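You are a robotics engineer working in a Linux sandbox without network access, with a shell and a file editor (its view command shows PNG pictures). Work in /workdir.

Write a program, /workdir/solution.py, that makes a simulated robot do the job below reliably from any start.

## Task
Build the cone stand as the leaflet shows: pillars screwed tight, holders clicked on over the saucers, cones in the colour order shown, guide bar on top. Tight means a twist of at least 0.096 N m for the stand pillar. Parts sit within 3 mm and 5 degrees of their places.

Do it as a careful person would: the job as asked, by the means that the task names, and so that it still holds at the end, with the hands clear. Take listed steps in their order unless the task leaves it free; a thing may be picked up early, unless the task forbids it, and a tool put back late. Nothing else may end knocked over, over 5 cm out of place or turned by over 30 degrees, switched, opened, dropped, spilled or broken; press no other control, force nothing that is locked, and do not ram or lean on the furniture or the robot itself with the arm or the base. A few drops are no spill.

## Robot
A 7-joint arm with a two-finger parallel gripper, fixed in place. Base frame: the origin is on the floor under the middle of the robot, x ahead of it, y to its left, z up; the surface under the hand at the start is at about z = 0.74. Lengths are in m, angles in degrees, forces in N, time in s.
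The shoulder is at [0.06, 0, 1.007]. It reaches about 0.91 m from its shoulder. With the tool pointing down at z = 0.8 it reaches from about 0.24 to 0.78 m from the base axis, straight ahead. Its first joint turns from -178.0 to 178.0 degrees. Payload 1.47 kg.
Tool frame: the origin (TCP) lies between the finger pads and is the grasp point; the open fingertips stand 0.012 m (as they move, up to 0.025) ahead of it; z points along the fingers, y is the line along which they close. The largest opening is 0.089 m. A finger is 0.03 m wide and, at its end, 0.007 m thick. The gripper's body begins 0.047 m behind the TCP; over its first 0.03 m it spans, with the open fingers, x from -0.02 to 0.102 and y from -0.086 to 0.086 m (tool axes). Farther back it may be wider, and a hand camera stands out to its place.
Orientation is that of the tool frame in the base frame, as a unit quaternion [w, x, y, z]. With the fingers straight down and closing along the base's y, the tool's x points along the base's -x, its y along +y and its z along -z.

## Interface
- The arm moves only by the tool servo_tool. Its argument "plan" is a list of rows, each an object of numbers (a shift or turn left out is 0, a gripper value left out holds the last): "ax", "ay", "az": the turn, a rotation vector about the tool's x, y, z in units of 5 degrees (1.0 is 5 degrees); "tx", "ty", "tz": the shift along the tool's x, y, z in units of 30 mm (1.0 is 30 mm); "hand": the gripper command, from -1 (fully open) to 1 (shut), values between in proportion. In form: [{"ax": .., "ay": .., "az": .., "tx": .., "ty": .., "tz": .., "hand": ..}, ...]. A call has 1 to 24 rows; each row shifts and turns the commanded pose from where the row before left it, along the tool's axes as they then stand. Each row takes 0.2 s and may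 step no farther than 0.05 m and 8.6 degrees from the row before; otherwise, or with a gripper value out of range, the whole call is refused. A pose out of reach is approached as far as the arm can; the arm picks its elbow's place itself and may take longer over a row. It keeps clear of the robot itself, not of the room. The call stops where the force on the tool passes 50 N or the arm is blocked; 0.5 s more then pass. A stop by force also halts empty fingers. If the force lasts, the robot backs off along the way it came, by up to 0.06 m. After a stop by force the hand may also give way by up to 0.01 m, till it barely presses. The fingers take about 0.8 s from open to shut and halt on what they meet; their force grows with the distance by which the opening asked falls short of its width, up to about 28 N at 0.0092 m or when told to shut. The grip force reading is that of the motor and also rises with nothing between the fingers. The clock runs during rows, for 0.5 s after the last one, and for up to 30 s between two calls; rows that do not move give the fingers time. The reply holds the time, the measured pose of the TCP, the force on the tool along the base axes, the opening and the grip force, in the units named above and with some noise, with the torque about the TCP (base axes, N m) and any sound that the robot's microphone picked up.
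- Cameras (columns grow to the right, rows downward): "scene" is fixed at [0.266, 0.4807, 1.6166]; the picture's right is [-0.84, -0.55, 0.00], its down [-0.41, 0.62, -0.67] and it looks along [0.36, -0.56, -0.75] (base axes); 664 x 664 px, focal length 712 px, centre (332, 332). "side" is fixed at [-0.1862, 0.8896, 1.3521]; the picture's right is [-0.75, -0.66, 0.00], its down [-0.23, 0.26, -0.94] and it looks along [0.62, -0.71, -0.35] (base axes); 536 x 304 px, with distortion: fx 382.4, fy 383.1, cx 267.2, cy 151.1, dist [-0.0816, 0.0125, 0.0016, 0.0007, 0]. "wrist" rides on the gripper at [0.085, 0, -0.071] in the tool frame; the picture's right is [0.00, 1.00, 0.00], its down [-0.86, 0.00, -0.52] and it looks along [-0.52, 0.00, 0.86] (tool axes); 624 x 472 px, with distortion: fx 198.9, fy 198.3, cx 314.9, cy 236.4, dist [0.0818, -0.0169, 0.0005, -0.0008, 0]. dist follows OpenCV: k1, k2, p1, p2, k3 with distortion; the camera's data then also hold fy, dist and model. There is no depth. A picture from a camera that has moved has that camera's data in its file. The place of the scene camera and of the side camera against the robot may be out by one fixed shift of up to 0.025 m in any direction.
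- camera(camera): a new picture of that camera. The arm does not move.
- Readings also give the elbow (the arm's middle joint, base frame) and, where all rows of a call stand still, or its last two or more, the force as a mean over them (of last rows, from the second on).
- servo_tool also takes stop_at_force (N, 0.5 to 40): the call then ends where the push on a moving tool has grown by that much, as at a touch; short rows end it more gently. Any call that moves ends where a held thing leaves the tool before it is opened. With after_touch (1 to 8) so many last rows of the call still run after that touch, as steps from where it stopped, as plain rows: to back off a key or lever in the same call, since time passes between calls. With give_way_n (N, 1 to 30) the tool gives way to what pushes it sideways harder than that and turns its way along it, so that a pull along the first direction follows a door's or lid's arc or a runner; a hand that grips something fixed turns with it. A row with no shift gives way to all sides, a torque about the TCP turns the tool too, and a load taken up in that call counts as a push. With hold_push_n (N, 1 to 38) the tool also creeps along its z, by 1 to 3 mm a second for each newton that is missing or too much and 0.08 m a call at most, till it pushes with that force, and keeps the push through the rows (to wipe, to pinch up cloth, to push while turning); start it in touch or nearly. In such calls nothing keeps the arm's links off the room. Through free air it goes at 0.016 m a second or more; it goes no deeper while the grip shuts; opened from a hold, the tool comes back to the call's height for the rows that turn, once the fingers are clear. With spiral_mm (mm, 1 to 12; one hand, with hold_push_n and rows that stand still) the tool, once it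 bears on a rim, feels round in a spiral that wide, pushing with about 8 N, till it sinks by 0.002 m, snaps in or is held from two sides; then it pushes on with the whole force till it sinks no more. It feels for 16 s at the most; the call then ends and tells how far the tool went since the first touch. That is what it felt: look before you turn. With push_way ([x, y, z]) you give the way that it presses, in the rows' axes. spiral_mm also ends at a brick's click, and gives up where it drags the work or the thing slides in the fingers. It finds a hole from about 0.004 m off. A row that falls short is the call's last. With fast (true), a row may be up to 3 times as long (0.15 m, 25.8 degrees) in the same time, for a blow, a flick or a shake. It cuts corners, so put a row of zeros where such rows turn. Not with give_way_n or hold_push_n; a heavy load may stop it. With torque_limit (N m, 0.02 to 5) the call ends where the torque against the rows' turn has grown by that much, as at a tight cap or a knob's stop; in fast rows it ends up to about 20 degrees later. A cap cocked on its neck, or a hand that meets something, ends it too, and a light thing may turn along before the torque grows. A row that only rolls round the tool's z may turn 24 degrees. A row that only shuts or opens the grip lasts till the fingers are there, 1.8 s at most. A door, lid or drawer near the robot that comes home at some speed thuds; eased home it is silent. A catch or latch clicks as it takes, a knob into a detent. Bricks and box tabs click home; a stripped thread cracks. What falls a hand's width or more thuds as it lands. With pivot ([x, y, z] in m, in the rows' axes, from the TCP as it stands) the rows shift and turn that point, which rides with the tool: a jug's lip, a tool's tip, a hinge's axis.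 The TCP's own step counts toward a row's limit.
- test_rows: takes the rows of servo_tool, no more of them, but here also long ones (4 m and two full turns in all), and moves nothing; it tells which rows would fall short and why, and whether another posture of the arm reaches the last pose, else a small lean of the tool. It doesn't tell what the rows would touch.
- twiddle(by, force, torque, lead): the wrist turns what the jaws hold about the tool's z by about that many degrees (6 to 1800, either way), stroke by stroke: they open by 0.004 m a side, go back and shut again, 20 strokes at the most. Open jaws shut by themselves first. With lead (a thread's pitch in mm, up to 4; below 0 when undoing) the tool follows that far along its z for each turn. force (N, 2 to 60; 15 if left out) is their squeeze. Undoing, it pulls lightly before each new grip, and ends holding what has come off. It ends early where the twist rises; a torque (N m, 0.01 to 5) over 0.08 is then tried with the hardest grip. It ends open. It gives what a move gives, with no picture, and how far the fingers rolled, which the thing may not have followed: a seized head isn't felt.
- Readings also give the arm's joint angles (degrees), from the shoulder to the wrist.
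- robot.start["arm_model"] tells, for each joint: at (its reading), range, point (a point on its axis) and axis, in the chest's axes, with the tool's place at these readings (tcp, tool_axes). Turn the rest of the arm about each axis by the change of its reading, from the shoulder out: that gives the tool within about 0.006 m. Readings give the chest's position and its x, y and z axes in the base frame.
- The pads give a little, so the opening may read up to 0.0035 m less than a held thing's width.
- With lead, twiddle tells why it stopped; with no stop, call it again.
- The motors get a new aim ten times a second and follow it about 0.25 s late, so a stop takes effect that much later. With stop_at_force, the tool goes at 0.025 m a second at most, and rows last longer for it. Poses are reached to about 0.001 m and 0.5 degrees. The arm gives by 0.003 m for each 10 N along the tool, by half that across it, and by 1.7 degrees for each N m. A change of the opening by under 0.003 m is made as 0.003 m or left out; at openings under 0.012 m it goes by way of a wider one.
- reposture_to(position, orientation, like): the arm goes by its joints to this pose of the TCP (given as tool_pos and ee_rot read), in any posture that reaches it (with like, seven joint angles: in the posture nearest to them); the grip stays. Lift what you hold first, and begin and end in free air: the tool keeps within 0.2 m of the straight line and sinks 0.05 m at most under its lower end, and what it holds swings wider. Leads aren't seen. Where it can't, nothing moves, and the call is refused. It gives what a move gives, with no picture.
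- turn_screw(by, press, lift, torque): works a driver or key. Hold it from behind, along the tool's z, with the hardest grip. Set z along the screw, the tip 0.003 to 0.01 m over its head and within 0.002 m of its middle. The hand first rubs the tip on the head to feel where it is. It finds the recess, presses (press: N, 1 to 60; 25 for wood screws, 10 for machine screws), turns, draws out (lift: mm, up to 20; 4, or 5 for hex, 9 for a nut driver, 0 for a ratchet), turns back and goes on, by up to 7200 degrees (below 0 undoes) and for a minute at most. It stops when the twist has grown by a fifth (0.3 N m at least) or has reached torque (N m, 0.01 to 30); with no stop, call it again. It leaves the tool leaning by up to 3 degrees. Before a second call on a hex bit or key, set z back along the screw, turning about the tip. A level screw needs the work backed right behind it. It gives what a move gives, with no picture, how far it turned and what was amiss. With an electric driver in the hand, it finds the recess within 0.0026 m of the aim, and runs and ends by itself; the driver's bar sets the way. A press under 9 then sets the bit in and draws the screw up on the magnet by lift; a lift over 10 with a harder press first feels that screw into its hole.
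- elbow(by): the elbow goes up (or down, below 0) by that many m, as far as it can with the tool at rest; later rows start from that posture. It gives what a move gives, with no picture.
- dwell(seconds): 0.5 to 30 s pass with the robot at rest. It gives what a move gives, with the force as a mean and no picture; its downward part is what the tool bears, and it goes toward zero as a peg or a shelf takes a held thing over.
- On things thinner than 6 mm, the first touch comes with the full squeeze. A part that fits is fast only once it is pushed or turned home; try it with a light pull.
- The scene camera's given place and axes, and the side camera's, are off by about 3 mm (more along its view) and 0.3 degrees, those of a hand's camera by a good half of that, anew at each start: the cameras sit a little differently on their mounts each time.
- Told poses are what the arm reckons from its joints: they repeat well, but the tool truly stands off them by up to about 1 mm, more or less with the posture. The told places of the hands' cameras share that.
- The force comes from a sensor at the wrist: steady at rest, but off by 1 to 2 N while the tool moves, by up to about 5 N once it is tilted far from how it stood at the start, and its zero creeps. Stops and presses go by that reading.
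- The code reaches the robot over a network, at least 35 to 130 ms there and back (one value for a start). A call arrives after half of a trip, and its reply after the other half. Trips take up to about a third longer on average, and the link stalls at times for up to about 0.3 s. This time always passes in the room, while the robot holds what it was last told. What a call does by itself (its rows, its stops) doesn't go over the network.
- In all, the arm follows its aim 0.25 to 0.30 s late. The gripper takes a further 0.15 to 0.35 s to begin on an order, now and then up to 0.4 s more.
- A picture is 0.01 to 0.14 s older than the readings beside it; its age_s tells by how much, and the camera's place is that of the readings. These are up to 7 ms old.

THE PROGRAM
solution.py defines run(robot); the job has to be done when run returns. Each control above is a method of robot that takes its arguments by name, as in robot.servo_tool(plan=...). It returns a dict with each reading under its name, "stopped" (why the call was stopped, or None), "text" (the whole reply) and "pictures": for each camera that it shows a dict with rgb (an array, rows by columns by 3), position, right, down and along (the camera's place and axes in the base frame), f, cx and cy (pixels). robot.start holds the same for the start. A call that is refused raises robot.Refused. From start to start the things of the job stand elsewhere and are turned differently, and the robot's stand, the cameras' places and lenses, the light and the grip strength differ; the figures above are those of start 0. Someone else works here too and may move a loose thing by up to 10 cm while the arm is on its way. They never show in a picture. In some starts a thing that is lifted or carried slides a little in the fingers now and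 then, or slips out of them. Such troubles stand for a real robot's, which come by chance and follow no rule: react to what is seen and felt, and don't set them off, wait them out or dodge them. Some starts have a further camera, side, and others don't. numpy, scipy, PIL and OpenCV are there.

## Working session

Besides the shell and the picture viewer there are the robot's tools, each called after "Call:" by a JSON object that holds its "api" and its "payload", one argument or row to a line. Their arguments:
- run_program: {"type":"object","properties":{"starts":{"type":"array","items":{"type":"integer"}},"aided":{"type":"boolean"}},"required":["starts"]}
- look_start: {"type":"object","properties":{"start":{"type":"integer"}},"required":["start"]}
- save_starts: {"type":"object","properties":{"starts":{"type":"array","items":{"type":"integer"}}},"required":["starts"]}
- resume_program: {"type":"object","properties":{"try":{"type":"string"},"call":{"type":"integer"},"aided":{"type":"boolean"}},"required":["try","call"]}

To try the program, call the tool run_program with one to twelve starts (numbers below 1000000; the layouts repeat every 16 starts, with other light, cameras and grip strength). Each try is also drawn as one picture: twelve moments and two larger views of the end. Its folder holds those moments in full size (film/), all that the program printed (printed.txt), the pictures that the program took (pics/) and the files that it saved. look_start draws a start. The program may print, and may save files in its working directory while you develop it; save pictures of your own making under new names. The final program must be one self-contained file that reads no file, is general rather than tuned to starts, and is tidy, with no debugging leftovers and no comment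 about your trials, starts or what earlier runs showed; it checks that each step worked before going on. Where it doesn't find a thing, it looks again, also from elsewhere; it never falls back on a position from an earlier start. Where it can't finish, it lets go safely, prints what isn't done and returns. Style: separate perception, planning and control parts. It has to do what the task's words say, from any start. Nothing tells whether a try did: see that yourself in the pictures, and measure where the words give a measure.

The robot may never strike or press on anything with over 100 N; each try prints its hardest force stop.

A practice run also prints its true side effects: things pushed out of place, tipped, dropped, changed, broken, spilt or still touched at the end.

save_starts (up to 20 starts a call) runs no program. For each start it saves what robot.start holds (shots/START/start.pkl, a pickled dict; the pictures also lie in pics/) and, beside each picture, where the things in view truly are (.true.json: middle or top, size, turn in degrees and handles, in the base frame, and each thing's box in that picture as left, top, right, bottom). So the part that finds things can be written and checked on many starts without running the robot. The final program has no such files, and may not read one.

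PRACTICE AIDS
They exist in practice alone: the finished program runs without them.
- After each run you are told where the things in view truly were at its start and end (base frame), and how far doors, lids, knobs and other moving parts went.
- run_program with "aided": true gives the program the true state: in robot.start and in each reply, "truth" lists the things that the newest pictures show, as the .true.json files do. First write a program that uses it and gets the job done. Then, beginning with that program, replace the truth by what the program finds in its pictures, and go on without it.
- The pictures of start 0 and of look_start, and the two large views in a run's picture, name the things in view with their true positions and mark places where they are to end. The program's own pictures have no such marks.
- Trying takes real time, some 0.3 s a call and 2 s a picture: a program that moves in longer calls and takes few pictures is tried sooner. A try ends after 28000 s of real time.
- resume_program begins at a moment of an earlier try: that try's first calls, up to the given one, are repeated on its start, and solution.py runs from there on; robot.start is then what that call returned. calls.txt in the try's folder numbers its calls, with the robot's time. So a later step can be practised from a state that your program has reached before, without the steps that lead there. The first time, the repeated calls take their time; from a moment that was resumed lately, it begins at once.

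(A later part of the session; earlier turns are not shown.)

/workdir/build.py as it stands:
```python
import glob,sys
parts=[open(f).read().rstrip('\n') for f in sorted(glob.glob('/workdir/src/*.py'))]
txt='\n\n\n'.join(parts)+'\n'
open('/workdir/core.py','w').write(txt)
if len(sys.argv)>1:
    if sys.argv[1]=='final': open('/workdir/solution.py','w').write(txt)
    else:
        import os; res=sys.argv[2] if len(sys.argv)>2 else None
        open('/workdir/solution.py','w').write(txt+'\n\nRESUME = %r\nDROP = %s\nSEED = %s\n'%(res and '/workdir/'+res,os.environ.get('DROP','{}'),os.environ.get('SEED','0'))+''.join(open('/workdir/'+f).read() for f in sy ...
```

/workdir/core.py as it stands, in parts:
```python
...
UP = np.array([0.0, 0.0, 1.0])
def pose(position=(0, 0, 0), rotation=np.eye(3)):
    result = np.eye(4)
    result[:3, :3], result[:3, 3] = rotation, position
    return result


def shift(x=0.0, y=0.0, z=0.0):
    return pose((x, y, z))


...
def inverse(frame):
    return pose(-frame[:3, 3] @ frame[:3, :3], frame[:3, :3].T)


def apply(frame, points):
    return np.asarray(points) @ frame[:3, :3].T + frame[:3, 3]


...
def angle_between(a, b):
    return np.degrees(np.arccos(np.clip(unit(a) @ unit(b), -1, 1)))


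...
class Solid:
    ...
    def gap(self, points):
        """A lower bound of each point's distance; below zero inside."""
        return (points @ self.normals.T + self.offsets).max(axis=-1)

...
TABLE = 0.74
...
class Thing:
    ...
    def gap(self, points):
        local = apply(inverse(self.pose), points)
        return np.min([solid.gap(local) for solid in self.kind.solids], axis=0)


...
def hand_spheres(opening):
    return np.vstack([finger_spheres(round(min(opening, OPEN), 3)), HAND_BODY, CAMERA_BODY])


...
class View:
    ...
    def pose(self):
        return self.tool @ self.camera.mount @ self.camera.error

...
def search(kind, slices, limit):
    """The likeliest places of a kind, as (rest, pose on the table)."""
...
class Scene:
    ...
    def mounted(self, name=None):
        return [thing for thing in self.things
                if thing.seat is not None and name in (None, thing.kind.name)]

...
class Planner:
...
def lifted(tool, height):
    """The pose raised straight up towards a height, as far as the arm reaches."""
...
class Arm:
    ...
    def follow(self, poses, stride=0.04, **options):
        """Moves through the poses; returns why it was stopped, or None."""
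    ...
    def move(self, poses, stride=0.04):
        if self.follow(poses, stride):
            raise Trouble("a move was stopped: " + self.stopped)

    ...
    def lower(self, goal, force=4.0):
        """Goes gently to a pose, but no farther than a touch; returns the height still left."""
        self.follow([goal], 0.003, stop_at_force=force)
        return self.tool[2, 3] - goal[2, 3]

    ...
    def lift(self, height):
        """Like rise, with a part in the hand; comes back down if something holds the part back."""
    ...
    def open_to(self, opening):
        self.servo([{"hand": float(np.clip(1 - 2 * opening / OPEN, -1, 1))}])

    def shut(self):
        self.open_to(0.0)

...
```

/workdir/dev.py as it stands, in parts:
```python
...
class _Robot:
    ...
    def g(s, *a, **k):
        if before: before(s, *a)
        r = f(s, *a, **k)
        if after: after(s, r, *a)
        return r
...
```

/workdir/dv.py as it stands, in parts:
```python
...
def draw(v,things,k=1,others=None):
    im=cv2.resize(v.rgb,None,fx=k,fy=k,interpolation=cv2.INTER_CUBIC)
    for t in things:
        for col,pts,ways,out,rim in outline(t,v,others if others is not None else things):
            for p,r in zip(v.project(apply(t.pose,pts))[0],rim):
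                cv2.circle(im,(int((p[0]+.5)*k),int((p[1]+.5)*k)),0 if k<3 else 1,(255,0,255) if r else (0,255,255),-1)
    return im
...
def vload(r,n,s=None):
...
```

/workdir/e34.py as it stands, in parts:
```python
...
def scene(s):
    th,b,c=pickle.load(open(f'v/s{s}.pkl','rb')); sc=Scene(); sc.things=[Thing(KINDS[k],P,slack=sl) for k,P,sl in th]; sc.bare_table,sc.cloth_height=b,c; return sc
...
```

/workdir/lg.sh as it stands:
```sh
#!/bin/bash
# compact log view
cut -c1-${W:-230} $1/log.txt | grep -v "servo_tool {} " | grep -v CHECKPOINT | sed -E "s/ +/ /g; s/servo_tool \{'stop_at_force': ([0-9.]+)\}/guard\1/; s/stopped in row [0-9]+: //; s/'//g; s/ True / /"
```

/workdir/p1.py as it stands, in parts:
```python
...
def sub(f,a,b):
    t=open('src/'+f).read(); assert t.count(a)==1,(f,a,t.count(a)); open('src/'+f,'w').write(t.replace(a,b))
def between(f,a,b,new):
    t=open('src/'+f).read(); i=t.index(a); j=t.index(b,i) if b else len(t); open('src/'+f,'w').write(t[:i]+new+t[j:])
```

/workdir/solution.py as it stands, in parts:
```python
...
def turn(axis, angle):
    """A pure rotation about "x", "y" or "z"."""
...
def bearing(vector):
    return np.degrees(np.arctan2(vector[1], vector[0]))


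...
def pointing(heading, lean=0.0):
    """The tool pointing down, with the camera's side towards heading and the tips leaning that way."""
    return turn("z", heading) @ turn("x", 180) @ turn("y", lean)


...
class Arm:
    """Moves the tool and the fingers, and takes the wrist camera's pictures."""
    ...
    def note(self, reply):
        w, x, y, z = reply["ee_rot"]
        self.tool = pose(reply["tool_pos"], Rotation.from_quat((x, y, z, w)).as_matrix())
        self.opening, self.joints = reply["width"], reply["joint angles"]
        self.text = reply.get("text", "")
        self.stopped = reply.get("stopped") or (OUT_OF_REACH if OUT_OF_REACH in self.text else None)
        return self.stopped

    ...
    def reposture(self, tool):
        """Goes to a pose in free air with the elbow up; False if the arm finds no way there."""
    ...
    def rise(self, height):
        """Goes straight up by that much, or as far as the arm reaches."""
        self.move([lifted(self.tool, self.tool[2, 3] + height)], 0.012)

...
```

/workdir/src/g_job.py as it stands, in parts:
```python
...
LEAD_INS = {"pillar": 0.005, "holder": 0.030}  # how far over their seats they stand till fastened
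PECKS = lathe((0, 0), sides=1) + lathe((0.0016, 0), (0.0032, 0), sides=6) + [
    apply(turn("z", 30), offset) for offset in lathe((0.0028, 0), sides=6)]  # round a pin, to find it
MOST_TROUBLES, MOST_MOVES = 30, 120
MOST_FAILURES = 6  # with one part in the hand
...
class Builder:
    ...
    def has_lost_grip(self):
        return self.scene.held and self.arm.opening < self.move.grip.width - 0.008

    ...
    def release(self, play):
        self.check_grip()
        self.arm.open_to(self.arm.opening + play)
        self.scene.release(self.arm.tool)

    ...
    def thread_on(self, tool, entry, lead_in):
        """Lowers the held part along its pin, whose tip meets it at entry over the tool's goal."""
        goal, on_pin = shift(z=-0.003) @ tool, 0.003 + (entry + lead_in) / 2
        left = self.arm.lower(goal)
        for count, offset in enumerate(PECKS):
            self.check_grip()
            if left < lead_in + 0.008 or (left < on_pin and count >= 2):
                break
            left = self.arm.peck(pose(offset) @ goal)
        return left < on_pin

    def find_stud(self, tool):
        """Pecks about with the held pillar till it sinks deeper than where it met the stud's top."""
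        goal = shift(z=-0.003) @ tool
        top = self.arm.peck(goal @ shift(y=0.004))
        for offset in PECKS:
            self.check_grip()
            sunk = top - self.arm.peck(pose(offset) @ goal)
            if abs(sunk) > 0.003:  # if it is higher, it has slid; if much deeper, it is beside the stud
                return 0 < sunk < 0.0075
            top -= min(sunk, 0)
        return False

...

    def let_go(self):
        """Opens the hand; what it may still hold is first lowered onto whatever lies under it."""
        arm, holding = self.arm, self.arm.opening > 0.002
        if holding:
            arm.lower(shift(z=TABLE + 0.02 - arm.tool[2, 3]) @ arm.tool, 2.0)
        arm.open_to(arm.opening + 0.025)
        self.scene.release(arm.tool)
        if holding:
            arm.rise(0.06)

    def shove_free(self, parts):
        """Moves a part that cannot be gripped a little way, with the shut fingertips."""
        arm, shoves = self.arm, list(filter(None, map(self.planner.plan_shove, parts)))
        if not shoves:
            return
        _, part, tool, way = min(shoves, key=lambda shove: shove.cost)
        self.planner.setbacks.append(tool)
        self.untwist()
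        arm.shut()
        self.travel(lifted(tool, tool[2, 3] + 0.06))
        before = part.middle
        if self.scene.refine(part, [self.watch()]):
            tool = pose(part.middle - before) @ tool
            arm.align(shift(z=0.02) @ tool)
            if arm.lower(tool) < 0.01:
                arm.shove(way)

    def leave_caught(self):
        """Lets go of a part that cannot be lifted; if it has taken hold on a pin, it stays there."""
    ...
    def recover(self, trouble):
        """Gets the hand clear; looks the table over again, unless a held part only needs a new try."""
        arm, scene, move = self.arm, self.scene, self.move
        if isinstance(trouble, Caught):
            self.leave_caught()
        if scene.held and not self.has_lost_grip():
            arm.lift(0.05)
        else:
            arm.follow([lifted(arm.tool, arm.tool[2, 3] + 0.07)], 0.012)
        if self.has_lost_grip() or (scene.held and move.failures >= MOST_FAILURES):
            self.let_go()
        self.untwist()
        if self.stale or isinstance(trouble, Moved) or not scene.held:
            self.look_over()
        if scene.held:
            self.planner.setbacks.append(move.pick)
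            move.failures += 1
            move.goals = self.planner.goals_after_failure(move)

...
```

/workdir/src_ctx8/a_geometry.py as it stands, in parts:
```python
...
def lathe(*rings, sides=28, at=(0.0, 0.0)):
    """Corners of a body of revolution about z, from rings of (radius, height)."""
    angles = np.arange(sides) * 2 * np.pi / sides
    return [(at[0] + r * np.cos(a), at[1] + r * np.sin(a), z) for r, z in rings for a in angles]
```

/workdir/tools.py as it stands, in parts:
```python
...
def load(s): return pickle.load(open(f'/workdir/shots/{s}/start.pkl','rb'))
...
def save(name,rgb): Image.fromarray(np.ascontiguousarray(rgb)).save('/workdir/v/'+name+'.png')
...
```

```bash
cd /workdir && cat > p2.py <<'EOF'
from p1 import *
f='g_job.py'
between(f,'PECKS = lathe((0, 0), sides=1)','MOST_TROUBLES, MOST_MOVES','''PIN_PECKS, STUD_PECKS = lattice(0.0016, 0.0033), lattice(0.0011, 0.003)  # where a hole is felt for
''')
sub(f,'enumerate(PECKS)','enumerate(PIN_PECKS)')
sub(f,'for offset in PECKS:','for offset in STUD_PECKS:')
t=open('src/a_geometry.py').read()
t+='''

def lattice(step, reach):
    """Level offsets that lie a step apart, from the middle outwards."""
    places = np.array(list(itertools.product(range(-5, 6), repeat=2))) @ lathe((step, 0), sides=6)[:2]
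    return sorted(places[np.linalg.norm(places, axis=1) < reach], key=np.linalg.norm)
'''
open('src/a_geometry.py','w').write(t)
EOF
python p2.py; sed -n 5,18p src/g_job.py; python - <<'EOF'
from dv import *
print(len(PIN_PECKS),len(STUD_PECKS),np.round(np.array(STUD_PECKS[:9])*1e3,1))
import pickle
for n in range(10,30):
    d=pickle.load(open(f'runs/044_start80/v{n:03d}.pkl','rb'))
    print(n,[(t['centre'][:2],t['yaw']) for t in d['truth'] if 'stand base' in t['name']],end='; ')
EOF
W=200 ./lg.sh runs/044_start80 | awk '$1>=36 && $1<=125' | grep -v "lowered" | grep "twiddle\|track\|TROU\|PICK"
```

```text
SURVEY = [(0.40, azimuth, 1.02, 25) for azimuth in (-35, 0, 35)]  # radius, azimuth, height, lean
SURVEY += [(0.66, azimuth, 1.0, 18) for azimuth in (35, 0, -35)]
STRAIGHT_WRIST = [(0.55, 1.15, 40), (0.6, 1.15, 55), (0.62, 1.3, 70)]  # radius, height, lean
TIGHT_TORQUE = 0.13
LEAST_TURN = 720.0  # a pillar that stops sooner has jammed on its thread
LEAD_INS = {"pillar": 0.005, "holder": 0.030}  # how far over their seats they stand till fastened
PIN_PECKS, STUD_PECKS = lattice(0.0016, 0.0033), lattice(0.0011, 0.003)  # where a hole is felt for
MOST_TROUBLES, MOST_MOVES = 30, 120
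MOST_FAILURES = 6  # with one part in the hand


def survey_pose(radius, azimuth, height, lean, aside=0):
    return around_shoulder(radius, azimuth + aside, height) @ pointing(0, lean)

19 31 [[ 0.   0.   0. ]
 [-0.5  1.   0. ]
 [ 0.5 -1.   0. ]
 [-1.1  0.   0. ]
 [-0.6 -1.   0. ]
 [ 0.6  1.   0. ]
 [ 1.1  0.   0. ]
 [-1.6  1.   0. ]
 [ 0.   1.9  0. ]]
10 [([0.646, -0.101], -96.0)]; 11 [([0.646, -0.101], -96.0)]; 12 [([0.646, -0.101], -96.0)]; 13 [([0.646, -0.101], -96.0)]; 14 [([0.646, -0.101], -96.0)]; 15 [([0.646, -0.101], -96.0)]; 16 [([0.646, -0.101], -96.0)]; 17 [([0.646, -0.101], -96.0)]; 18 [([0.646, -0.101], -96.0)]; 19 [([0.646, -0.101], -96.0)]; 20 [([0.646, -0.101], -96.0)]; 21 [([0.646, -0.101], -96.0)]; 22 [([0.646, -0.101], -96.0)]; 23 [([0.646, -0.101], -96.0)]; 24 [([0.646, -0.101], -96.0)]; 25 [([0.646, -0.101], -96.0)]; 26 [([0.646, -0.101], -96.0)]; 27 [([0.646, -0.101], -96.0)]; 28 [([0.646, -0.101], -96.0)]; 29 [([0.646, -0.101], -96.0)];  38 95.3 v14 track base m0.46 err [ 1. 1.1 -0.1] tilt 0/0 yaw -0.4
 48 168.5 twiddle {by: 1800, force: 15, torque: 0.13, lead: 1.25} [0.6653, 0.0258, 0.9016] F [0.0, -0.4, 0.2] w 0.0264 J2 34 J3 -35 J7 174 fingers rolled: 1090.0 | strokes: 7
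 49 203.3 twiddle {by: 1800, force: 15, torque: 0.13, lead: 1.25} [0.6654, 0.0264, 0.9009] F [-0.2, -0.4, 0.2] w 0.0264 J2 30 J3 -20 J7 104 fingers rolled: 300.0 | strokes: 4 | stopped:
 51 205.1 v15 track base m0.54 err [ 0.7 0.2 -0.1] tilt 0/0 yaw -0.2
 51 205.1 PICK pillar [ 0.718 -0.384 0.839] mount cost 1.6 lean 20 w 0.017
 64 225.1 v19 track base m0.47 err [ 1.2 0.7 -0.1] tilt 0/0 yaw -0.4
 69 230.1 v20 track base m0.47 err [ 0.9 0.5 -0.1] tilt 0/0 yaw -0.3
 81 243.9 v21 track base m0.41 err [ 0.3 0.4 -0.1] tilt 0/0 yaw -0.0
 84 311.9 twiddle {by: 1800, force: 15, torque: 0.13, lead: 1.25} [0.638, -0.2288, 0.9017] F [0.1, -0.1, 0.0] w 0.0264 J2 38 J3 -38 J7 166 fingers rolled: 1080.0 | strokes: 7
 85 346.9 twiddle {by: 1800, force: 15, torque: 0.13, lead: 1.25} [0.6379, -0.2283, 0.9013] F [0.2, -0.3, 0.0] w 0.0264 J2 35 J3 -26 J7 103 fingers rolled: 300.0 | strokes: 4 | stopped:
 87 348.7 v22 track base m0.47 err [-0. 0.7 -0.1] tilt 0/0 yaw -0.1
 87 348.7 PICK saucer [0.713 0.151 0.755] mount cost 1.8 lean 7 w 0.058
 103 384.4 v26 track base m0.41 err [ 1. 0.1 -0.1] tilt 0/0 yaw 0.0
 106 388.2 v27 track base m0.33 err [ 1.5 -0.3 -0.1] tilt 0/0 yaw -0.0
 110 396.7 v28 track base m0.38 err [ 1.5 -0.2 -0.1] tilt 0/0 yaw 0.0
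 110 396.7 PICK saucer [0.62 0.171 0.755] mount cost 1.3 lean 0 w 0.058
 123 427.9 v32 track base m0.45 err [ 1.1 1.1 -0.1] tilt 0/0 yaw -0.2
 124 431.1 TROUBLE the saucer has slipped
```

```bash
cd /workdir && python - <<'EOF'
import pickle
last=None
for n in range(28,100):
    try: d=pickle.load(open(f'runs/044_start80/v{n:03d}.pkl','rb'))
    except: break
    b=[(t['centre'][:2],t['yaw']) for t in d['truth'] if 'stand base' in t['name']]
    if b and b!=last: print(n,b); last=b
EOF
W=200 ./lg.sh runs/044_start80 | awk '$1>=110 && $1<=160' | cut -c1-180
```

```text
28 [([0.646, -0.101], -96.0)]
44 [([0.654, -0.108], -106.0)]
 110 396.7 v28 track base m0.38 err [ 1.5 -0.2 -0.1] tilt 0/0 yaw 0.0
 110 396.7 v28 seated saucer m0.39 err [ 1.7 -0.6 1. ] tilt 0/0
 110 396.7 PICK saucer [0.62 0.171 0.755] mount cost 1.3 lean 0 w 0.058
 114 409.9 v29 refine saucer m0.56 err [ 0.4 0.8 -0. ] tilt 0/0
 116 411.8 v30 refine saucer m0.49 err [0.1 1.3 0. ] tilt 0/0
 116 411.8 ends False 1.1
 117 415.5 guard4.0 [0.6196, 0.1709, 0.7763] F [0.0, -0.1, -0.3] w 0.0776 J2 36 J3 10 J7 -25 
 117 415.5 lowered, left 0.0 mm, xy off [ 0.4 -0.4]
 119 420.1 guard5.0 [0.6195, 0.1709, 0.817] F [0.1, -0.3, -0.5] w 0.0576 J2 32 J3 10 J7 -26 
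 120 420.1 v31 held s0.31 saucer m0.45 err [1.2 1.1 1.2] tilt 0/0 <- [1.4 0.9 0.4] tilt 0/0
 123 427.9 v32 held s0.29 saucer m0.35 err [ 0.5 -0.3 0.4] tilt 0/1 <- [ 0.5 -0.4 0.4] tilt 0/1
 123 427.9 v32 track base m0.45 err [ 1.1 1.1 -0.1] tilt 0/0 yaw -0.2
 124 431.1 guard4.0 [0.652, -0.1007, 0.8417] F [0.0, -0.1, -0.5] w 0.028 J2 33 J3 -2 J7 40 the held thing left the tool; the commanded pose is now the
 124 431.1 lowered, left -0.9 mm, xy off [0.2 0.1]
 124 431.1 TROUBLE the saucer has slipped
 138 453.7 STOCK v33-38 missing [] base 0.45
 138 453.7 saucer m0.59 err [0.2 0.1 0. ] tilt 0/0 [ 0.651 -0.102 0.762]
 138 453.7 saucer m0.35 err [ 1.4 0.9 -0. ] tilt 17/17 [0.469 0.175 0.754]
 138 453.7 PICK saucer [0.469 0.175 0.754] mount cost 1.8 lean 10 w 0.058
 142 476.4 v39 refine saucer m0.19 err [ 1.8 0.6 -0. ] tilt 17/17
 144 478.1 v40 refine saucer m0.18 err [ 1.8 0.6 -0.1] tilt 18/17
 144 478.1 ends False 1.59
 146 482.6 guard4.0 [0.4652, 0.1749, 0.7745] F [0.2, -0.2, 0.0] w 0.0776 J2 12 J3 7 J7 43 
 146 482.6 lowered, left -0.1 mm, xy off [0.1 0.1]
 148 487.0 guard5.0 [0.4658, 0.1753, 0.8153] F [-0.1, -0.3, -0.3] w 0.0576 J2 5 J3 10 J7 37 
 149 487.0 v41 held s0.26 saucer m0.31 err [ 1.1 0.2 -0.6] tilt 18/17 <- [ 1.3 0.1 -0.7] tilt 18/17
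 152 493.5 v42 held s0.22 saucer m0.35 err [-0.2 0.2 0. ] tilt 0/1 <- [-0. 0.2 -0.1] tilt 0/1
 152 493.5 v42 track base m0.38 err [ 0.2 1. -0. ] tilt 0/0 yaw -0.3
 153 496.4 guard4.0 [0.6447, -0.1734, 0.842] F [0.0, -0.1, -0.2] w 0.0576 J2 37 J3 -1 J7 -51 
 153 496.4 lowered, left -1.0 mm, xy off [-0.2 0.4]
 154 496.4 v43 held s0.25 saucer m0.36 err [0.7 0.4 0.1] tilt 0/1 <- [ 0.8 0.4 -0.1] tilt 0/1
 154 496.4 v43 track base m0.33 err [0.7 1.3 0. ] tilt 0/0 yaw -0.3
 158 503.4 guard4.0 [0.6447, -0.1677, 0.7946] F [-5.7, 5.0, 2.4] w 0.04 J2 41 J3 -0 J7 -50 the held thing left the tool; the commanded pose is now the
 158 503.4 lowered, left 14.7 mm, xy off [-0.8 5.8]
 158 503.4 TROUBLE the saucer has slipped
 160 508.6 guard2.0 [0.646, -0.1695, 0.8321] F [0.4, 0.8, -14.8] w 0.006 J2 38 J3 -0 J7 -51 TOUCH
 160 508.6 lowered, left 72.1 mm, xy off [1.5 1.2]
```

```bash
cd /workdir && awk '$1>=154 && $1<=176' runs/044_start80/log.txt | cut -c1-250; cat > e61.py <<'EOF'
from dv import *
ims=[]
for n in (43,44):
    v,sc,d=vload(44,n,80); ims.append(draw(v,[sc.held] if sc.held else [],1,sc.things)); print([(t['name'],t['centre'],t['tilt']) for t in d['truth'] if 'saucer' in t['name']])
Image.fromarray(np.hstack(ims)).save('v/a.png')
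EOF
python e61.py
```

```text
 154  496.4   v43 held s0.25 saucer m0.36 err [0.7 0.4 0.1] tilt 0/1 <-  [ 0.8  0.4 -0.1] tilt 0/1
 154  496.4   v43 track True base m0.33 err [0.7 1.3 0. ] tilt 0/0 yaw -0.3
 158  503.4      servo_tool {'stop_at_force': 4.0} [0.6447, -0.1677, 0.7946] F [-5.7, 5.0, 2.4] w 0.04 J2 41 J3 -0 J7 -50 stopped in row 19: the held thing left the tool; the commanded pose is now the measured one
 158  503.4    lowered, left 14.7 mm, xy off [-0.8  5.8]
 158  503.4 TROUBLE the saucer has slipped
 160  508.6      servo_tool {'stop_at_force': 2.0} [0.646, -0.1695, 0.8321] F [0.4, 0.8, -14.8] w 0.006 J2 38 J3 -0 J7 -51 stopped in row 12: TOUCH
 160  508.6    lowered, left 72.1 mm, xy off [1.5 1.2]
 161  510.0      servo_tool {} [0.6462, -0.1701, 0.8339] F [0.0, 0.0, -0.2] w 0.0308 J2 38 J3 -0 J7 -51 
 175  534.2 STOCK v44-49 missing [] base 0.33
 175  534.2       saucer m0.60 err [ 0.6  0.3 -0. ] tilt 0/0 [ 0.66  -0.11   0.762]
 175  534.2       saucer m0.57 err [ 0.1  0.3 -0. ] tilt 0/0 [ 0.638 -0.181  0.762]
 175  534.2 CHECKPOINT
 175  534.2 PICK saucer [ 0.66  -0.11   0.762] mount cost 1.9 lean 0 w 0.058
 176  549.7      servo_tool {} [0.5268, -0.4672, 1.0005] F [-0.2, -0.2, -0.3] w 0.0772 J2 24 J3 -13 J7 -4 
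[('cone saucer', [0.642, -0.175, 0.821], 1), ('cone saucer', [0.651, -0.102, 0.762], 0), ('cone saucer', [0.659, -0.027, 0.762], 0)]
[('cone saucer', [0.638, -0.181, 0.762], 0), ('cone saucer', [0.659, -0.11, 0.762], 0), ('cone saucer', [0.681, -0.037, 0.762], 0)]
```

View /workdir/v/a.png

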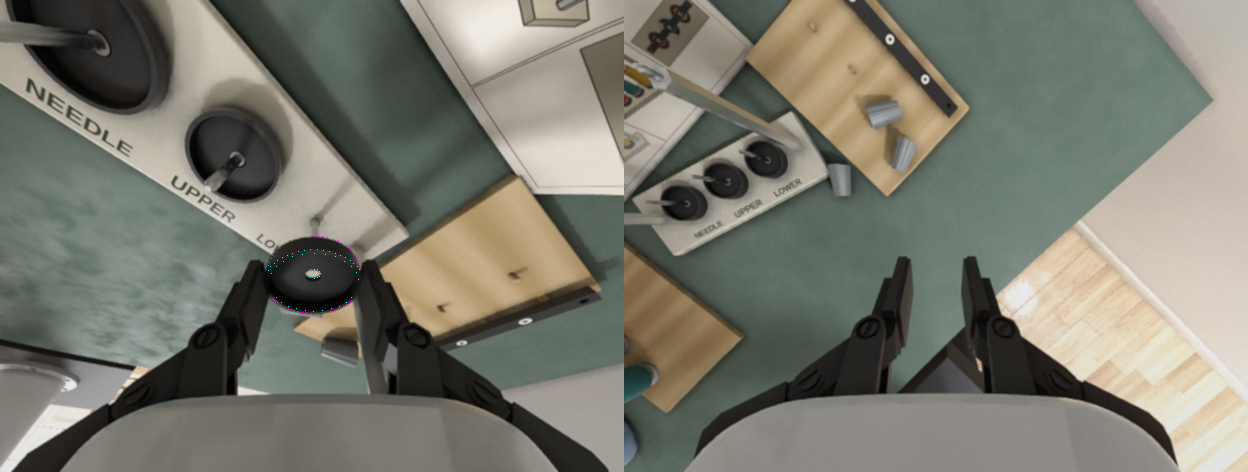

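```bash
cd /workdir && awk '$1>=151 && $1<=162' runs/044_start80/joints.txt; python - <<'EOF'
from dv import *
v,sc,d=vload(44,43,80); pl=Planner(sc,None)
for p in sc.mounted('pillar'):
    top=apply(p.pose,(0,0,.165)); print(apply(inverse(v.tool),top).round(3),apply(inverse(v.tool),p.pose[:3,3]).round(3), angle_between(v.tool[:3,2],-UP))
for dz in (0,-.02,-.047,-.06):
    T=shift(z=dz)@v.tool; sp=hand_spheres(.058); c=apply(T,sp[:,:3]); g=np.min([p.gap(c) for p in sc.mounted('pillar')],axis=0)-sp[:,3]; k=g.argmin(); print(dz,g[k].round(4),sp[k].round(3))
EOF
```

```text
151 servo_tool [0.6447, -0.1746, 0.8711] [-14.3, 35.4, -0.7, 82.9, -5.4, 65.7, -51.3]
152 camera None None
153 servo_tool [0.6447, -0.1734, 0.842] [-14.2, 37.2, -0.7, 84.8, -5.5, 62.0, -50.9]
154 camera None None
155 servo_tool [0.6453, -0.1726, 0.843] [-14.0, 37.9, -0.7, 83.4, -5.6, 63.5, -50.8]
156 servo_tool [0.6462, -0.1735, 0.8431] [-14.2, 37.4, -0.7, 84.3, -5.5, 62.3, -50.9]
157 servo_tool [0.6452, -0.1742, 0.8433] [-14.3, 37.3, -0.7, 84.4, -5.5, 62.3, -51.0]
158 servo_tool [0.6447, -0.1677, 0.7946] [-14.2, 41.3, -0.4, 86.1, -5.5, 57.2, -50.4]
159 servo_tool [0.6445, -0.1707, 0.8616] [-13.8, 35.9, -0.6, 83.5, -6.0, 65.0, -50.7]
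160 servo_tool [0.646, -0.1695, 0.8321] [-14.5, 38.0, -0.2, 85.1, -4.9, 60.9, -51.1]
161 servo_tool [0.6462, -0.1701, 0.8339] [-14.2, 37.8, -0.4, 85.2, -5.4, 60.9, -50.6]
162 servo_tool [0.646, -0.1701, 0.893] [-14.2, 34.2, -0.3, 81.1, -5.2, 68.7, -51.2]
[ 0.132 -0.143 -0.094] [ 0.15  -0.143  0.07 ] 6.52455051092154
[-0.049  0.037 -0.074] [-0.03   0.038  0.09 ] 6.52455051092154
0 0.0058 [-0.043  0.007 -0.093  0.016]
-0.02 0.0058 [-0.043  0.007 -0.111  0.016]
-0.047 0.0058 [-0.043  0.007 -0.111  0.016]
-0.06 0.0058 [-0.043  0.007 -0.111  0.016]
```

```bash
cd /workdir && python - <<'EOF'
import glob,re,os,numpy as np
n=0
for d in sorted(glob.glob('runs/0[34][0-9]_start*')):
    if not os.path.exists(d+'/log.txt'): continue
    pick=''
    for l in open(d+'/log.txt'):
        if 'PICK' in l: pick=' '.join(l.split()[3:4]+re.findall('rest|mount',l))
        m=re.search(r"stop_at_force': (\S+)\} \[.*?\] F \[(.*?)\] w (\S+)",l)
        if m:
            n+=1; F=np.array(eval(m[2]))
            if np.linalg.norm(F[:2])>2.5 or abs(F[2])>7: print(d[5:],l.split()[0],pick,m[1],F,m[3],l.split('J7')[1][4:50].strip())
print(n)
EOF
```

```text
033_start4 220  15.0 [0.2 2.8 3.6] 0.0 
034_start1 288 holder rest 4.0 [-2.4 -2.3 -2. ] 0.0509 
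034_start1 290 holder rest 5.0 [-2.4 -2.1 -1.9] 0.0308 
035_start1 288 holder rest 4.0 [-2.5 -2.1 -1.8] 0.0509 
035_start1 290 holder rest 5.0 [-2.5 -2.3 -1.9] 0.0308 
036_start1 287 holder rest 4.0 [-2.4 -2.4 -1.8] 0.0509 
036_start1 289 holder rest 5.0 [-2.5 -2.1 -1.9] 0.0308 
036_start1 316 holder rest 4.0 [-2.4 -1.9 -1.9] 0.0308 
036_start1 319 holder rest 3.0 [-2.7 -1.8 -1.1] 0.0308 stopped in row 5: TOUCH
037_start1 287 holder rest 4.0 [-2.5 -2.4 -1.9] 0.0509 
037_start1 289 holder rest 5.0 [-2.3 -2.1 -1.8] 0.0304 
037_start1 295 holder rest 5.0 [-2.3 -2.3 -2. ] 0.0304 
038_start41 337 holder rest 4.0 [ 1.9 -3.3  3.4] 0.0316 2
038_start41 344 holder rest 3.0 [ 1.8 -3.3  3.7] 0.0316 3 stopped in row 5: TOUCH
038_start41 404 holder rest 4.0 [ 2.  -3.3  3.1] 0.0312 0
038_start41 406 holder rest 3.0 [ 1.9 -3.4  3.5] 0.0312 1 stopped in row 5: TOUCH
038_start41 472 holder rest 4.0 [ 2.  -3.3  3.6] 0.0312 5
038_start41 475 holder rest 3.0 [ 1.8 -3.7  3.7] 0.0312 6 stopped in row 5: TOUCH
038_start41 555 teal rest 4.0 [ 0.6 -3.2  3.2] 0.0672 
038_start41 557 teal rest 5.0 [ 1.  -2.9  2. ] 0.0496 
038_start41 584 teal rest 4.0 [ 1.9 -2.1  1.9] 0.0672 5
038_start41 586 teal rest 5.0 [ 1.9 -2.   1.2] 0.0496 4
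038_start41 591 teal rest 4.0 [-0.6 -2.5  1.3] 0.0496 
039_start51 92 pillar mount 15.0 [ 2.6 -1.7  3.2] 0.0 
039_start53 336 holder rest 4.0 [0.9 3.2 0.3] 0.0317 
039_start53 339 holder rest 3.0 [0.7 3.1 1. ] 0.0317 stopped in row 5: TOUCH
039_start56 48 pillar mount 4.0 [-2.5 -1.2  1. ] 0.0167 stopped in row 6: TOUCH
040_start64 147 pillar mount 4.0 [-3.  -0.4  0.9] 0.0168 stopped in row 6: TOUCH
040_start73 147 pillar mount 4.0 [-4.2 -0.4  0.6] 0.017 
040_start73 620 red rest 5.0 [-2.4 -0.3  9.6] 0.0 
040_start76 147 pillar mount 4.0 [-2.8  0.6  1.5] 0.0167 stopped in row 5: TOUCH
040_start76 265 holder rest 4.0 [ 2.8 -0.9 -1. ] 0.0507 
040_start76 267 holder rest 5.0 [ 2.8 -0.9 -1.4] 0.0315 
040_start76 320 holder rest 5.0 [ 2.5 -0.8 -1.1] 0.0325 
040_start76 353 holder rest 4.0 [2.7 0.1 0.2] 0.0312 4
040_start76 359 holder rest 3.0 [2.6 0.2 1.1] 0.0312 5 stopped in row 5: TOUCH
040_start77 66 pillar mount 4.0 [ 2.7  1.2 -3. ] 0.0168 topped in row 6: TOUCH
040_start77 106 pillar mount 4.0 [-3.   0.2  1.1] 0.0172 topped in row 6: TOUCH
041_start64 41 pillar mount 5.0 [ -0.4  -1.1 -12.7] 0.0183 
041_start64 45 pillar mount 4.0 [ 0.5  2.6 -8.2] 0.0171 stopped in row 5: TOUCH
041_start64 46 pillar mount 5.0 [ -0.1   0.9 -11.5] 0.0177 
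041_start64 50 pillar mount 4.0 [ -0.3  -0.9 -11.1] 0.0171 stopped in row 6: TOUCH
041_start65 71 pillar mount 4.0 [-3.7  0.7 -0.2] 0.0173 stopped in row 10: TOUCH
041_start66 92 pillar mount 4.0 [-2.7  0.1  0.3] 0.0166 stopped in row 6: TOUCH
041_start67 50 pillar mount 4.0 [-3.9 -1.3 -0.4] 0.0168 topped in row 6: TOUCH
042_start71 488 pillar mount 4.0 [-7.5 -1.   1.4] 0.0168 stopped in row 6: TOUCH
043_start72 85 pillar mount 4.0 [ 2.8  0.2 -0.5] 0.0171 stopped in row 6: TOUCH
044_start78 120 pillar mount 4.0 [-3.3  0.6  0. ] 0.0168 stopped in row 6: TOUCH
044_start80 46 pillar mount 4.0 [-3.7 -0.4 -0.2] 0.0168 stopped in row 6: TOUCH
044_start80 76 pillar mount 4.0 [-2.2  1.2 -1. ] 0.0168 stopped in row 6: TOUCH
044_start80 158 saucer mount 4.0 [-5.7  5.   2.4] 0.04 stopped in row 19: the held thing left the to
044_start80 160 saucer mount 2.0 [  0.4   0.8 -14.8] 0.006 stopped in row 12: TOUCH
3159
```

```bash
cd /workdir && cat > p2.py <<'EOF'
from p1 import *
f='g_job.py'
between(f,'    def let_go(self):','    def shove_free','''    def let_go(self):
        """Frees the hand; what it may still hold is first lowered onto whatever lies under it."""
        arm = self.arm
        arm.shut()
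        if arm.opening > 0.002:
            arm.lower(shift(z=TABLE + 0.02 - arm.tool[2, 3]) @ arm.tool, 2.0)
            arm.open_to(arm.opening + 0.025)
        self.scene.release(arm.tool)

''')
sub(f,'''            arm.lift(0.05)
        else:
            arm.follow([lifted(arm.tool, arm.tool[2, 3] + 0.07)], 0.012)
        if self.has_lost_grip() or (scene.held and move.failures >= MOST_FAILURES):
            self.let_go()
''','''            arm.lift(0.05)
        if self.has_lost_grip() or (scene.held and move.failures >= MOST_FAILURES):
            self.let_go()
        if not scene.held:
            arm.follow([lifted(arm.tool, arm.tool[2, 3] + 0.07)], 0.012)
''')
sub(f,'''        if isinstance(trouble, Caught):
            self.leave_caught()
''','''        if isinstance(trouble, Caught) and not self.has_lost_grip():
            self.leave_caught()
''')
EOF
python p2.py; ls runs/044_start80/c01*; DROP="{'stop':'holder'}" python build.py dev.py runs/044_start80/c0138.pkl
```

```text
runs/044_start80/c0110.pkl
runs/044_start80/c0138.pkl
runs/044_start80/c0175.pkl
runs/044_start80/c0180.pkl
runs/044_start80/c0185.pkl
```

Call:
{"api": "resume_program", "payload": {
  "try": "044_start80",
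  "call": 138,
  "aided": true
}}

```text
start 80: the program ran to its end; ended at 568 s after 59 calls; force stops 0; side effects: none; picture: runs/045_start80/film.png
truly, at the start (base frame, m): cone stand base middle [0.646, -0.101, 0.774], turned -96.0 degrees; cone saucer middle [0.468, 0.174, 0.754], turned -169.0 degrees; overlocker cone middle [0.711, 0.288, 0.799], turned -75.0 degrees; cone saucer middle [0.619, 0.17, 0.755], turned -109.0 degrees; overlocker cone middle [0.546, 0.261, 0.799], turned 91.0 degrees; cone saucer middle [0.712, 0.15, 0.755], turned 90.0 degrees; overlocker cone middle [0.617, 0.25, 0.799], turned 90.0 degrees; thread guide bar middle [0.617, -0.455, 0.761], turned 0.0 degrees; stand pillar middle [0.637, -0.385, 0.839], turned 90.0 degrees; stand pillar middle [0.717, -0.385, 0.839], turned 90.0 degrees; cone holder middle [0.554, -0.373, 0.764], turned -87.0 degrees; cone holder middle [0.489, -0.345, 0.764], turned -175.0 degrees; cone holder middle [0.538, -0.239, 0.755], turned 45.0 degrees; cone parts board middle [0.617, 0.2, 0.744], turned -90.0 degrees; blue sample shorts middle [0.599, 0.443, 0.771], its own corners (two of the hem, then the upper outer ends) [[0.558, 0.403, 0.741], [0.685, 0.431, 0.742], [0.65, 0.481, 0.741], [0.514, 0.49, 0.741]], the middle of its top edge [0.603, 0.551, 0.744], 23% lying open
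truly, at the end (base frame, m): cone stand base middle [0.646, -0.101, 0.774], turned -96.0 degrees; cone saucer middle [0.642, -0.176, 0.762], turned -145.0 degrees; overlocker cone middle [0.711, 0.288, 0.799], turned -75.0 degrees; cone saucer middle [0.651, -0.102, 0.762], turned 137.0 degrees; overlocker cone middle [0.546, 0.261, 0.799], turned 91.0 degrees; cone saucer middle [0.659, -0.027, 0.762], turned 26.0 degrees; overlocker cone middle [0.617, 0.25, 0.799], turned 90.0 degrees; thread guide bar middle [0.617, -0.455, 0.761], turned 0.0 degrees; stand pillar middle [0.665, 0.026, 0.846], turned 161.0 degrees; stand pillar middle [0.637, -0.228, 0.846], turned 76.0 degrees; cone holder middle [0.554, -0.373, 0.764], turned -87.0 degrees; cone holder middle [0.489, -0.345, 0.764], turned -175.0 degrees; cone holder middle [0.538, -0.239, 0.755], turned 45.0 degrees; pillar parts board middle [0.617, -0.38, 0.749], turned -90.0 degrees; cone stand leaflet middle [0.862, -0.089, 0.873], turned -90.0 degrees; cone parts board middle [0.617, 0.2, 0.744], turned -90.0 degrees
RuntimeError: stopped as asked at holder
end 197 {}
```

```bash
cd /workdir; W=170 ./lg.sh runs/045_start80 | head -42
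```

```text
 138 0.0 PICK saucer [0.469 0.175 0.754] mount cost 1.8 lean 10 w 0.058
 142 467.2 v1 refine saucer m0.20 err [ 1.9 0.6 -0. ] tilt 17/17
 144 469.0 v2 refine saucer m0.20 err [ 1.8 0.6 -0. ] tilt 18/17
 144 469.0 ends False 1.59
 147 474.2 guard4.0 [0.4652, 0.1744, 0.7749] F [0.2, -0.1, -0.4] w 0.0776 J2 12 J3 9 J7 44 
 147 474.2 lowered, left 0.3 mm, xy off [ 0.1 -0.4]
 149 478.9 guard5.0 [0.4652, 0.1739, 0.8154] F [0.0, 0.0, -0.4] w 0.0576 J2 5 J3 12 J7 38 
 150 478.9 v3 held s0.28 saucer m0.34 err [ 0.7 -0.3 0.2] tilt 18/17 <- [ 0.9 -0.4 0.1] tilt 18/17
 153 486.6 v4 held s0.22 saucer m0.37 err [-0.1 0.3 0. ] tilt 0/2 <- [ 0.1 0.4 -0.1] tilt 0/2
 153 486.6 v4 track base m0.32 err [0.9 1.7 0. ] tilt 0/0 yaw -0.3
 154 489.5 guard4.0 [0.6454, -0.1723, 0.8432] F [0.2, -0.3, -0.2] w 0.0576 J2 38 J3 1 J7 -50 
 154 489.5 lowered, left -0.3 mm, xy off [-0.1 0.9]
 158 491.8 v5 held s0.24 saucer m0.38 err [0.3 0.3 0.2] tilt 0/2 <- [0.4 0.3 0.1] tilt 0/2
 158 491.8 v5 track base m0.27 err [1.2 1.7 0.1] tilt 0/0 yaw -0.3
 160 497.7 guard4.0 [0.6458, -0.1736, 0.7922] F [0.0, -0.3, 0.1] w 0.0576 J2 42 J3 1 J7 -50 TOUCH
 160 497.7 lowered, left 11.7 mm, xy off [-0.2 -0.5]
 161 498.6 guard5.0 [0.6454, -0.1735, 0.7989] F [0.1, -0.2, -0.4] w 0.0576 J2 41 J3 1 J7 -50 
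 165 502.6 guard4.0 [0.6463, -0.1733, 0.7922] F [-0.3, 0.1, 0.1] w 0.0576 J2 42 J3 1 J7 -49 TOUCH
 165 502.6 lowered, left 11.7 mm, xy off [ 0.3 -0.2]
 166 503.6 guard5.0 [0.6459, -0.1734, 0.7987] F [-0.1, -0.1, -0.4] w 0.0576 J2 41 J3 1 J7 -50 
 170 507.7 guard4.0 [0.6473, -0.1652, 0.7945] F [0.4, 0.4, 0.8] w 0.0324 J2 41 J3 1 J7 -49 the held thing left the tool; 
 170 507.7 lowered, left 14.0 mm, xy off [2.1 6.6]
 170 507.7 TROUBLE the saucer has slipped
 172 509.5 guard2.0 [0.6495, -0.1705, 0.7951] F [0.8, -0.5, 0.4] w 0.0056 J2 42 J3 1 J7 -49 TOUCH
 172 509.5 lowered, left 35.1 mm, xy off [0. 0.]
 187 539.0 STOCK v6-11 missing [] base 0.27
 187 539.0 saucer m0.60 err [ 0.7 0.5 -0. ] tilt 0/0 [ 0.643 -0.176 0.762]
 187 539.0 saucer m0.59 err [ 0.2 0.5 -0. ] tilt 0/0 [ 0.651 -0.102 0.762]
 187 539.0 PICK saucer [ 0.651 -0.102 0.762] mount cost 1.8 lean 0 w 0.058
 190 558.6 v12 refine saucer m0.40 err [ 0.6 0.3 -0. ] tilt 0/0
 192 560.4 v13 refine saucer m0.34 err [0.6 0.3 0. ] tilt 0/0
 192 560.4 ends False 1.08
 192 560.4 PICK saucer [ 0.643 -0.176 0.762] mount cost 2.8 lean 7 w 0.058
 195 565.8 v14 refine saucer m0.46 err [0.9 0.2 0. ] tilt 0/0
 197 567.6 v15 refine saucer m0.35 err [1.2 0.4 0. ] tilt 0/0
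 197 567.6 ends False 0.92
Traceback (most recent call last):
 File "solution.py", line 2692, in run
 try: _run(robot)
 ~~~~^^^^^^^
 File "solution.py", line 2572, in run
 builder.build()
```

```bash
cd /workdir && python build.py final >/dev/null && cat >> solution.py <<'EOF'

def run(robot):
    import pickle
    arm = Arm.__new__(Arm); arm.robot = robot; arm.note(robot.start)
    shots = []
    def shot():
        p = robot.camera(camera="scene")["pictures"]["scene"]; shots.append((p, arm.tool, arm.opening)); return p
    p = shot()
    arm.open_to(0.075); arm.rise(0.2)
    eye = np.array(p["position"])
    for spin in range(-150, 181, 30):
        at = np.array([0.40, 0.22, 1.10])
        tool = pose(at) @ turn("z", bearing(eye - at)) @ turn("y", -25) @ pointing(spin)
        if arm.reposture(tool): shot()
    pickle.dump(shots, open("shots.pkl", "wb")); print(len(shots))
EOF
```

```text
(no output)
```

Call:
{"api": "resume_program", "payload": {
  "try": "045_start80",
  "call": 165
}}

```text
start 80: the program ran to its end; ended at 534 s after 27 calls; force stops 0; side effects: none; picture: runs/046_start80/film.png
truly, at the start (base frame, m): cone stand base middle [0.646, -0.101, 0.774], turned -96.0 degrees; cone saucer middle [0.468, 0.174, 0.754], turned -169.0 degrees; overlocker cone middle [0.711, 0.288, 0.799], turned -75.0 degrees; cone saucer middle [0.619, 0.17, 0.755], turned -109.0 degrees; overlocker cone middle [0.546, 0.261, 0.799], turned 91.0 degrees; cone saucer middle [0.712, 0.15, 0.755], turned 90.0 degrees; overlocker cone middle [0.617, 0.25, 0.799], turned 90.0 degrees; thread guide bar middle [0.617, -0.455, 0.761], turned 0.0 degrees; stand pillar middle [0.637, -0.385, 0.839], turned 90.0 degrees; stand pillar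 middle [0.717, -0.385, 0.839], turned 90.0 degrees; cone holder middle [0.554, -0.373, 0.764], turned -87.0 degrees; cone holder middle [0.489, -0.345, 0.764], turned -175.0 degrees; cone holder middle [0.538, -0.239, 0.755], turned 45.0 degrees; cone parts board middle [0.617, 0.2, 0.744], turned -90.0 degrees; blue sample shorts middle [0.599, 0.443, 0.771], its own corners (two of the hem, then the upper outer ends) [[0.558, 0.403, 0.741], [0.685, 0.431, 0.742], [0.65, 0.481, 0.741], [0.514, 0.49, 0.741]], the middle of its top edge [0.603, 0.551, 0.744], 23% lying open
truly, at the end (base frame, m): cone stand base middle [0.646, -0.101, 0.774], turned -96.0 degrees; cone saucer middle [0.644, -0.175, 0.762], turned -131.0 degrees; overlocker cone middle [0.711, 0.288, 0.799], turned -75.0 degrees; cone saucer middle [0.651, -0.102, 0.762], turned 137.0 degrees; overlocker cone middle [0.546, 0.261, 0.799], turned 91.0 degrees; cone saucer middle [0.659, -0.027, 0.762], turned 26.0 degrees; overlocker cone middle [0.617, 0.25, 0.799], turned 90.0 degrees; thread guide bar middle [0.617, -0.455, 0.761], turned 0.0 degrees; stand pillar middle [0.665, 0.026, 0.846], turned 161.0 degrees; stand pillar middle [0.637, -0.228, 0.846], turned 76.0 degrees; cone holder middle [0.554, -0.373, 0.764], turned -87.0 degrees; cone holder middle [0.489, -0.345, 0.764], turned -175.0 degrees; cone holder middle [0.538, -0.239, 0.755], turned 45.0 degrees; cone parts board middle [0.617, 0.2, 0.744], turned -90.0 degrees; blue sample shorts middle [0.599, 0.443, 0.771], its own corners (two of the hem, then the upper outer ends) [[0.558, 0.403, 0.741], [0.685, 0.431, 0.742], [0.65, 0.481, 0.741], [0.514, 0.49, 0.741]], the middle of its top edge [0.603, 0.551, 0.744], 23% lying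 open
13
```

```bash
cd /workdir && cat > e65.py <<'EOF'
from dv import *
shots=pickle.load(open('runs/046_start80/shots.pkl','rb'))
def proj(p,pts):
    R=np.array([p['right'],p['down'],p['along']]); q=(pts-np.array(p['position']))@R.T
    return q[...,:2]/q[...,2:]*p['f']+np.array([p['cx'],p['cy']])-.5,q[...,2]
ims=[]
for p,T,o in shots:
    c,z=proj(p,apply(T,(0,0,-.11))); k=400/(p['f']*.27/z); M=np.array([[k,0,200-k*c[0]],[0,k,200-k*c[1]]])
    im=cv2.warpAffine(p['rgb'],M,(400,400),flags=cv2.INTER_CUBIC); sp=hand_spheres(o); uv,zz=proj(p,apply(T,sp[:,:3])); m=np.zeros((400,400),np.uint8)
    for u,d,r in zip(uv@M[:,:2].T+M[:,2],zz,sp[:,3]): cv2.circle(m,(int(round(u[0])),int(round(u[1]))),int(round(k*p['f']*r/d)),1,-1)
    cv2.drawContours(im,cv2.findContours(m,cv2.RETR_LIST,cv2.CHAIN_APPROX_NONE)[0],-1,(255,0,0),1)
    e=apply(inverse(T),np.array(p['position'])); cv2.putText(im,'eye az %.0f el %.0f'%(bearing(e),angle_between(e-(0,0,-.11),-UP)),(5,15),0,.5,(255,255,0),1); ims.append(im)
ims=ims[:1]+ims[1:12]
Image.fromarray(np.vstack([np.hstack(ims[k:k+4]) for k in (0,4,8)])).save('v/a.png')
EOF
python e65.py
```

```text
(no output)
```

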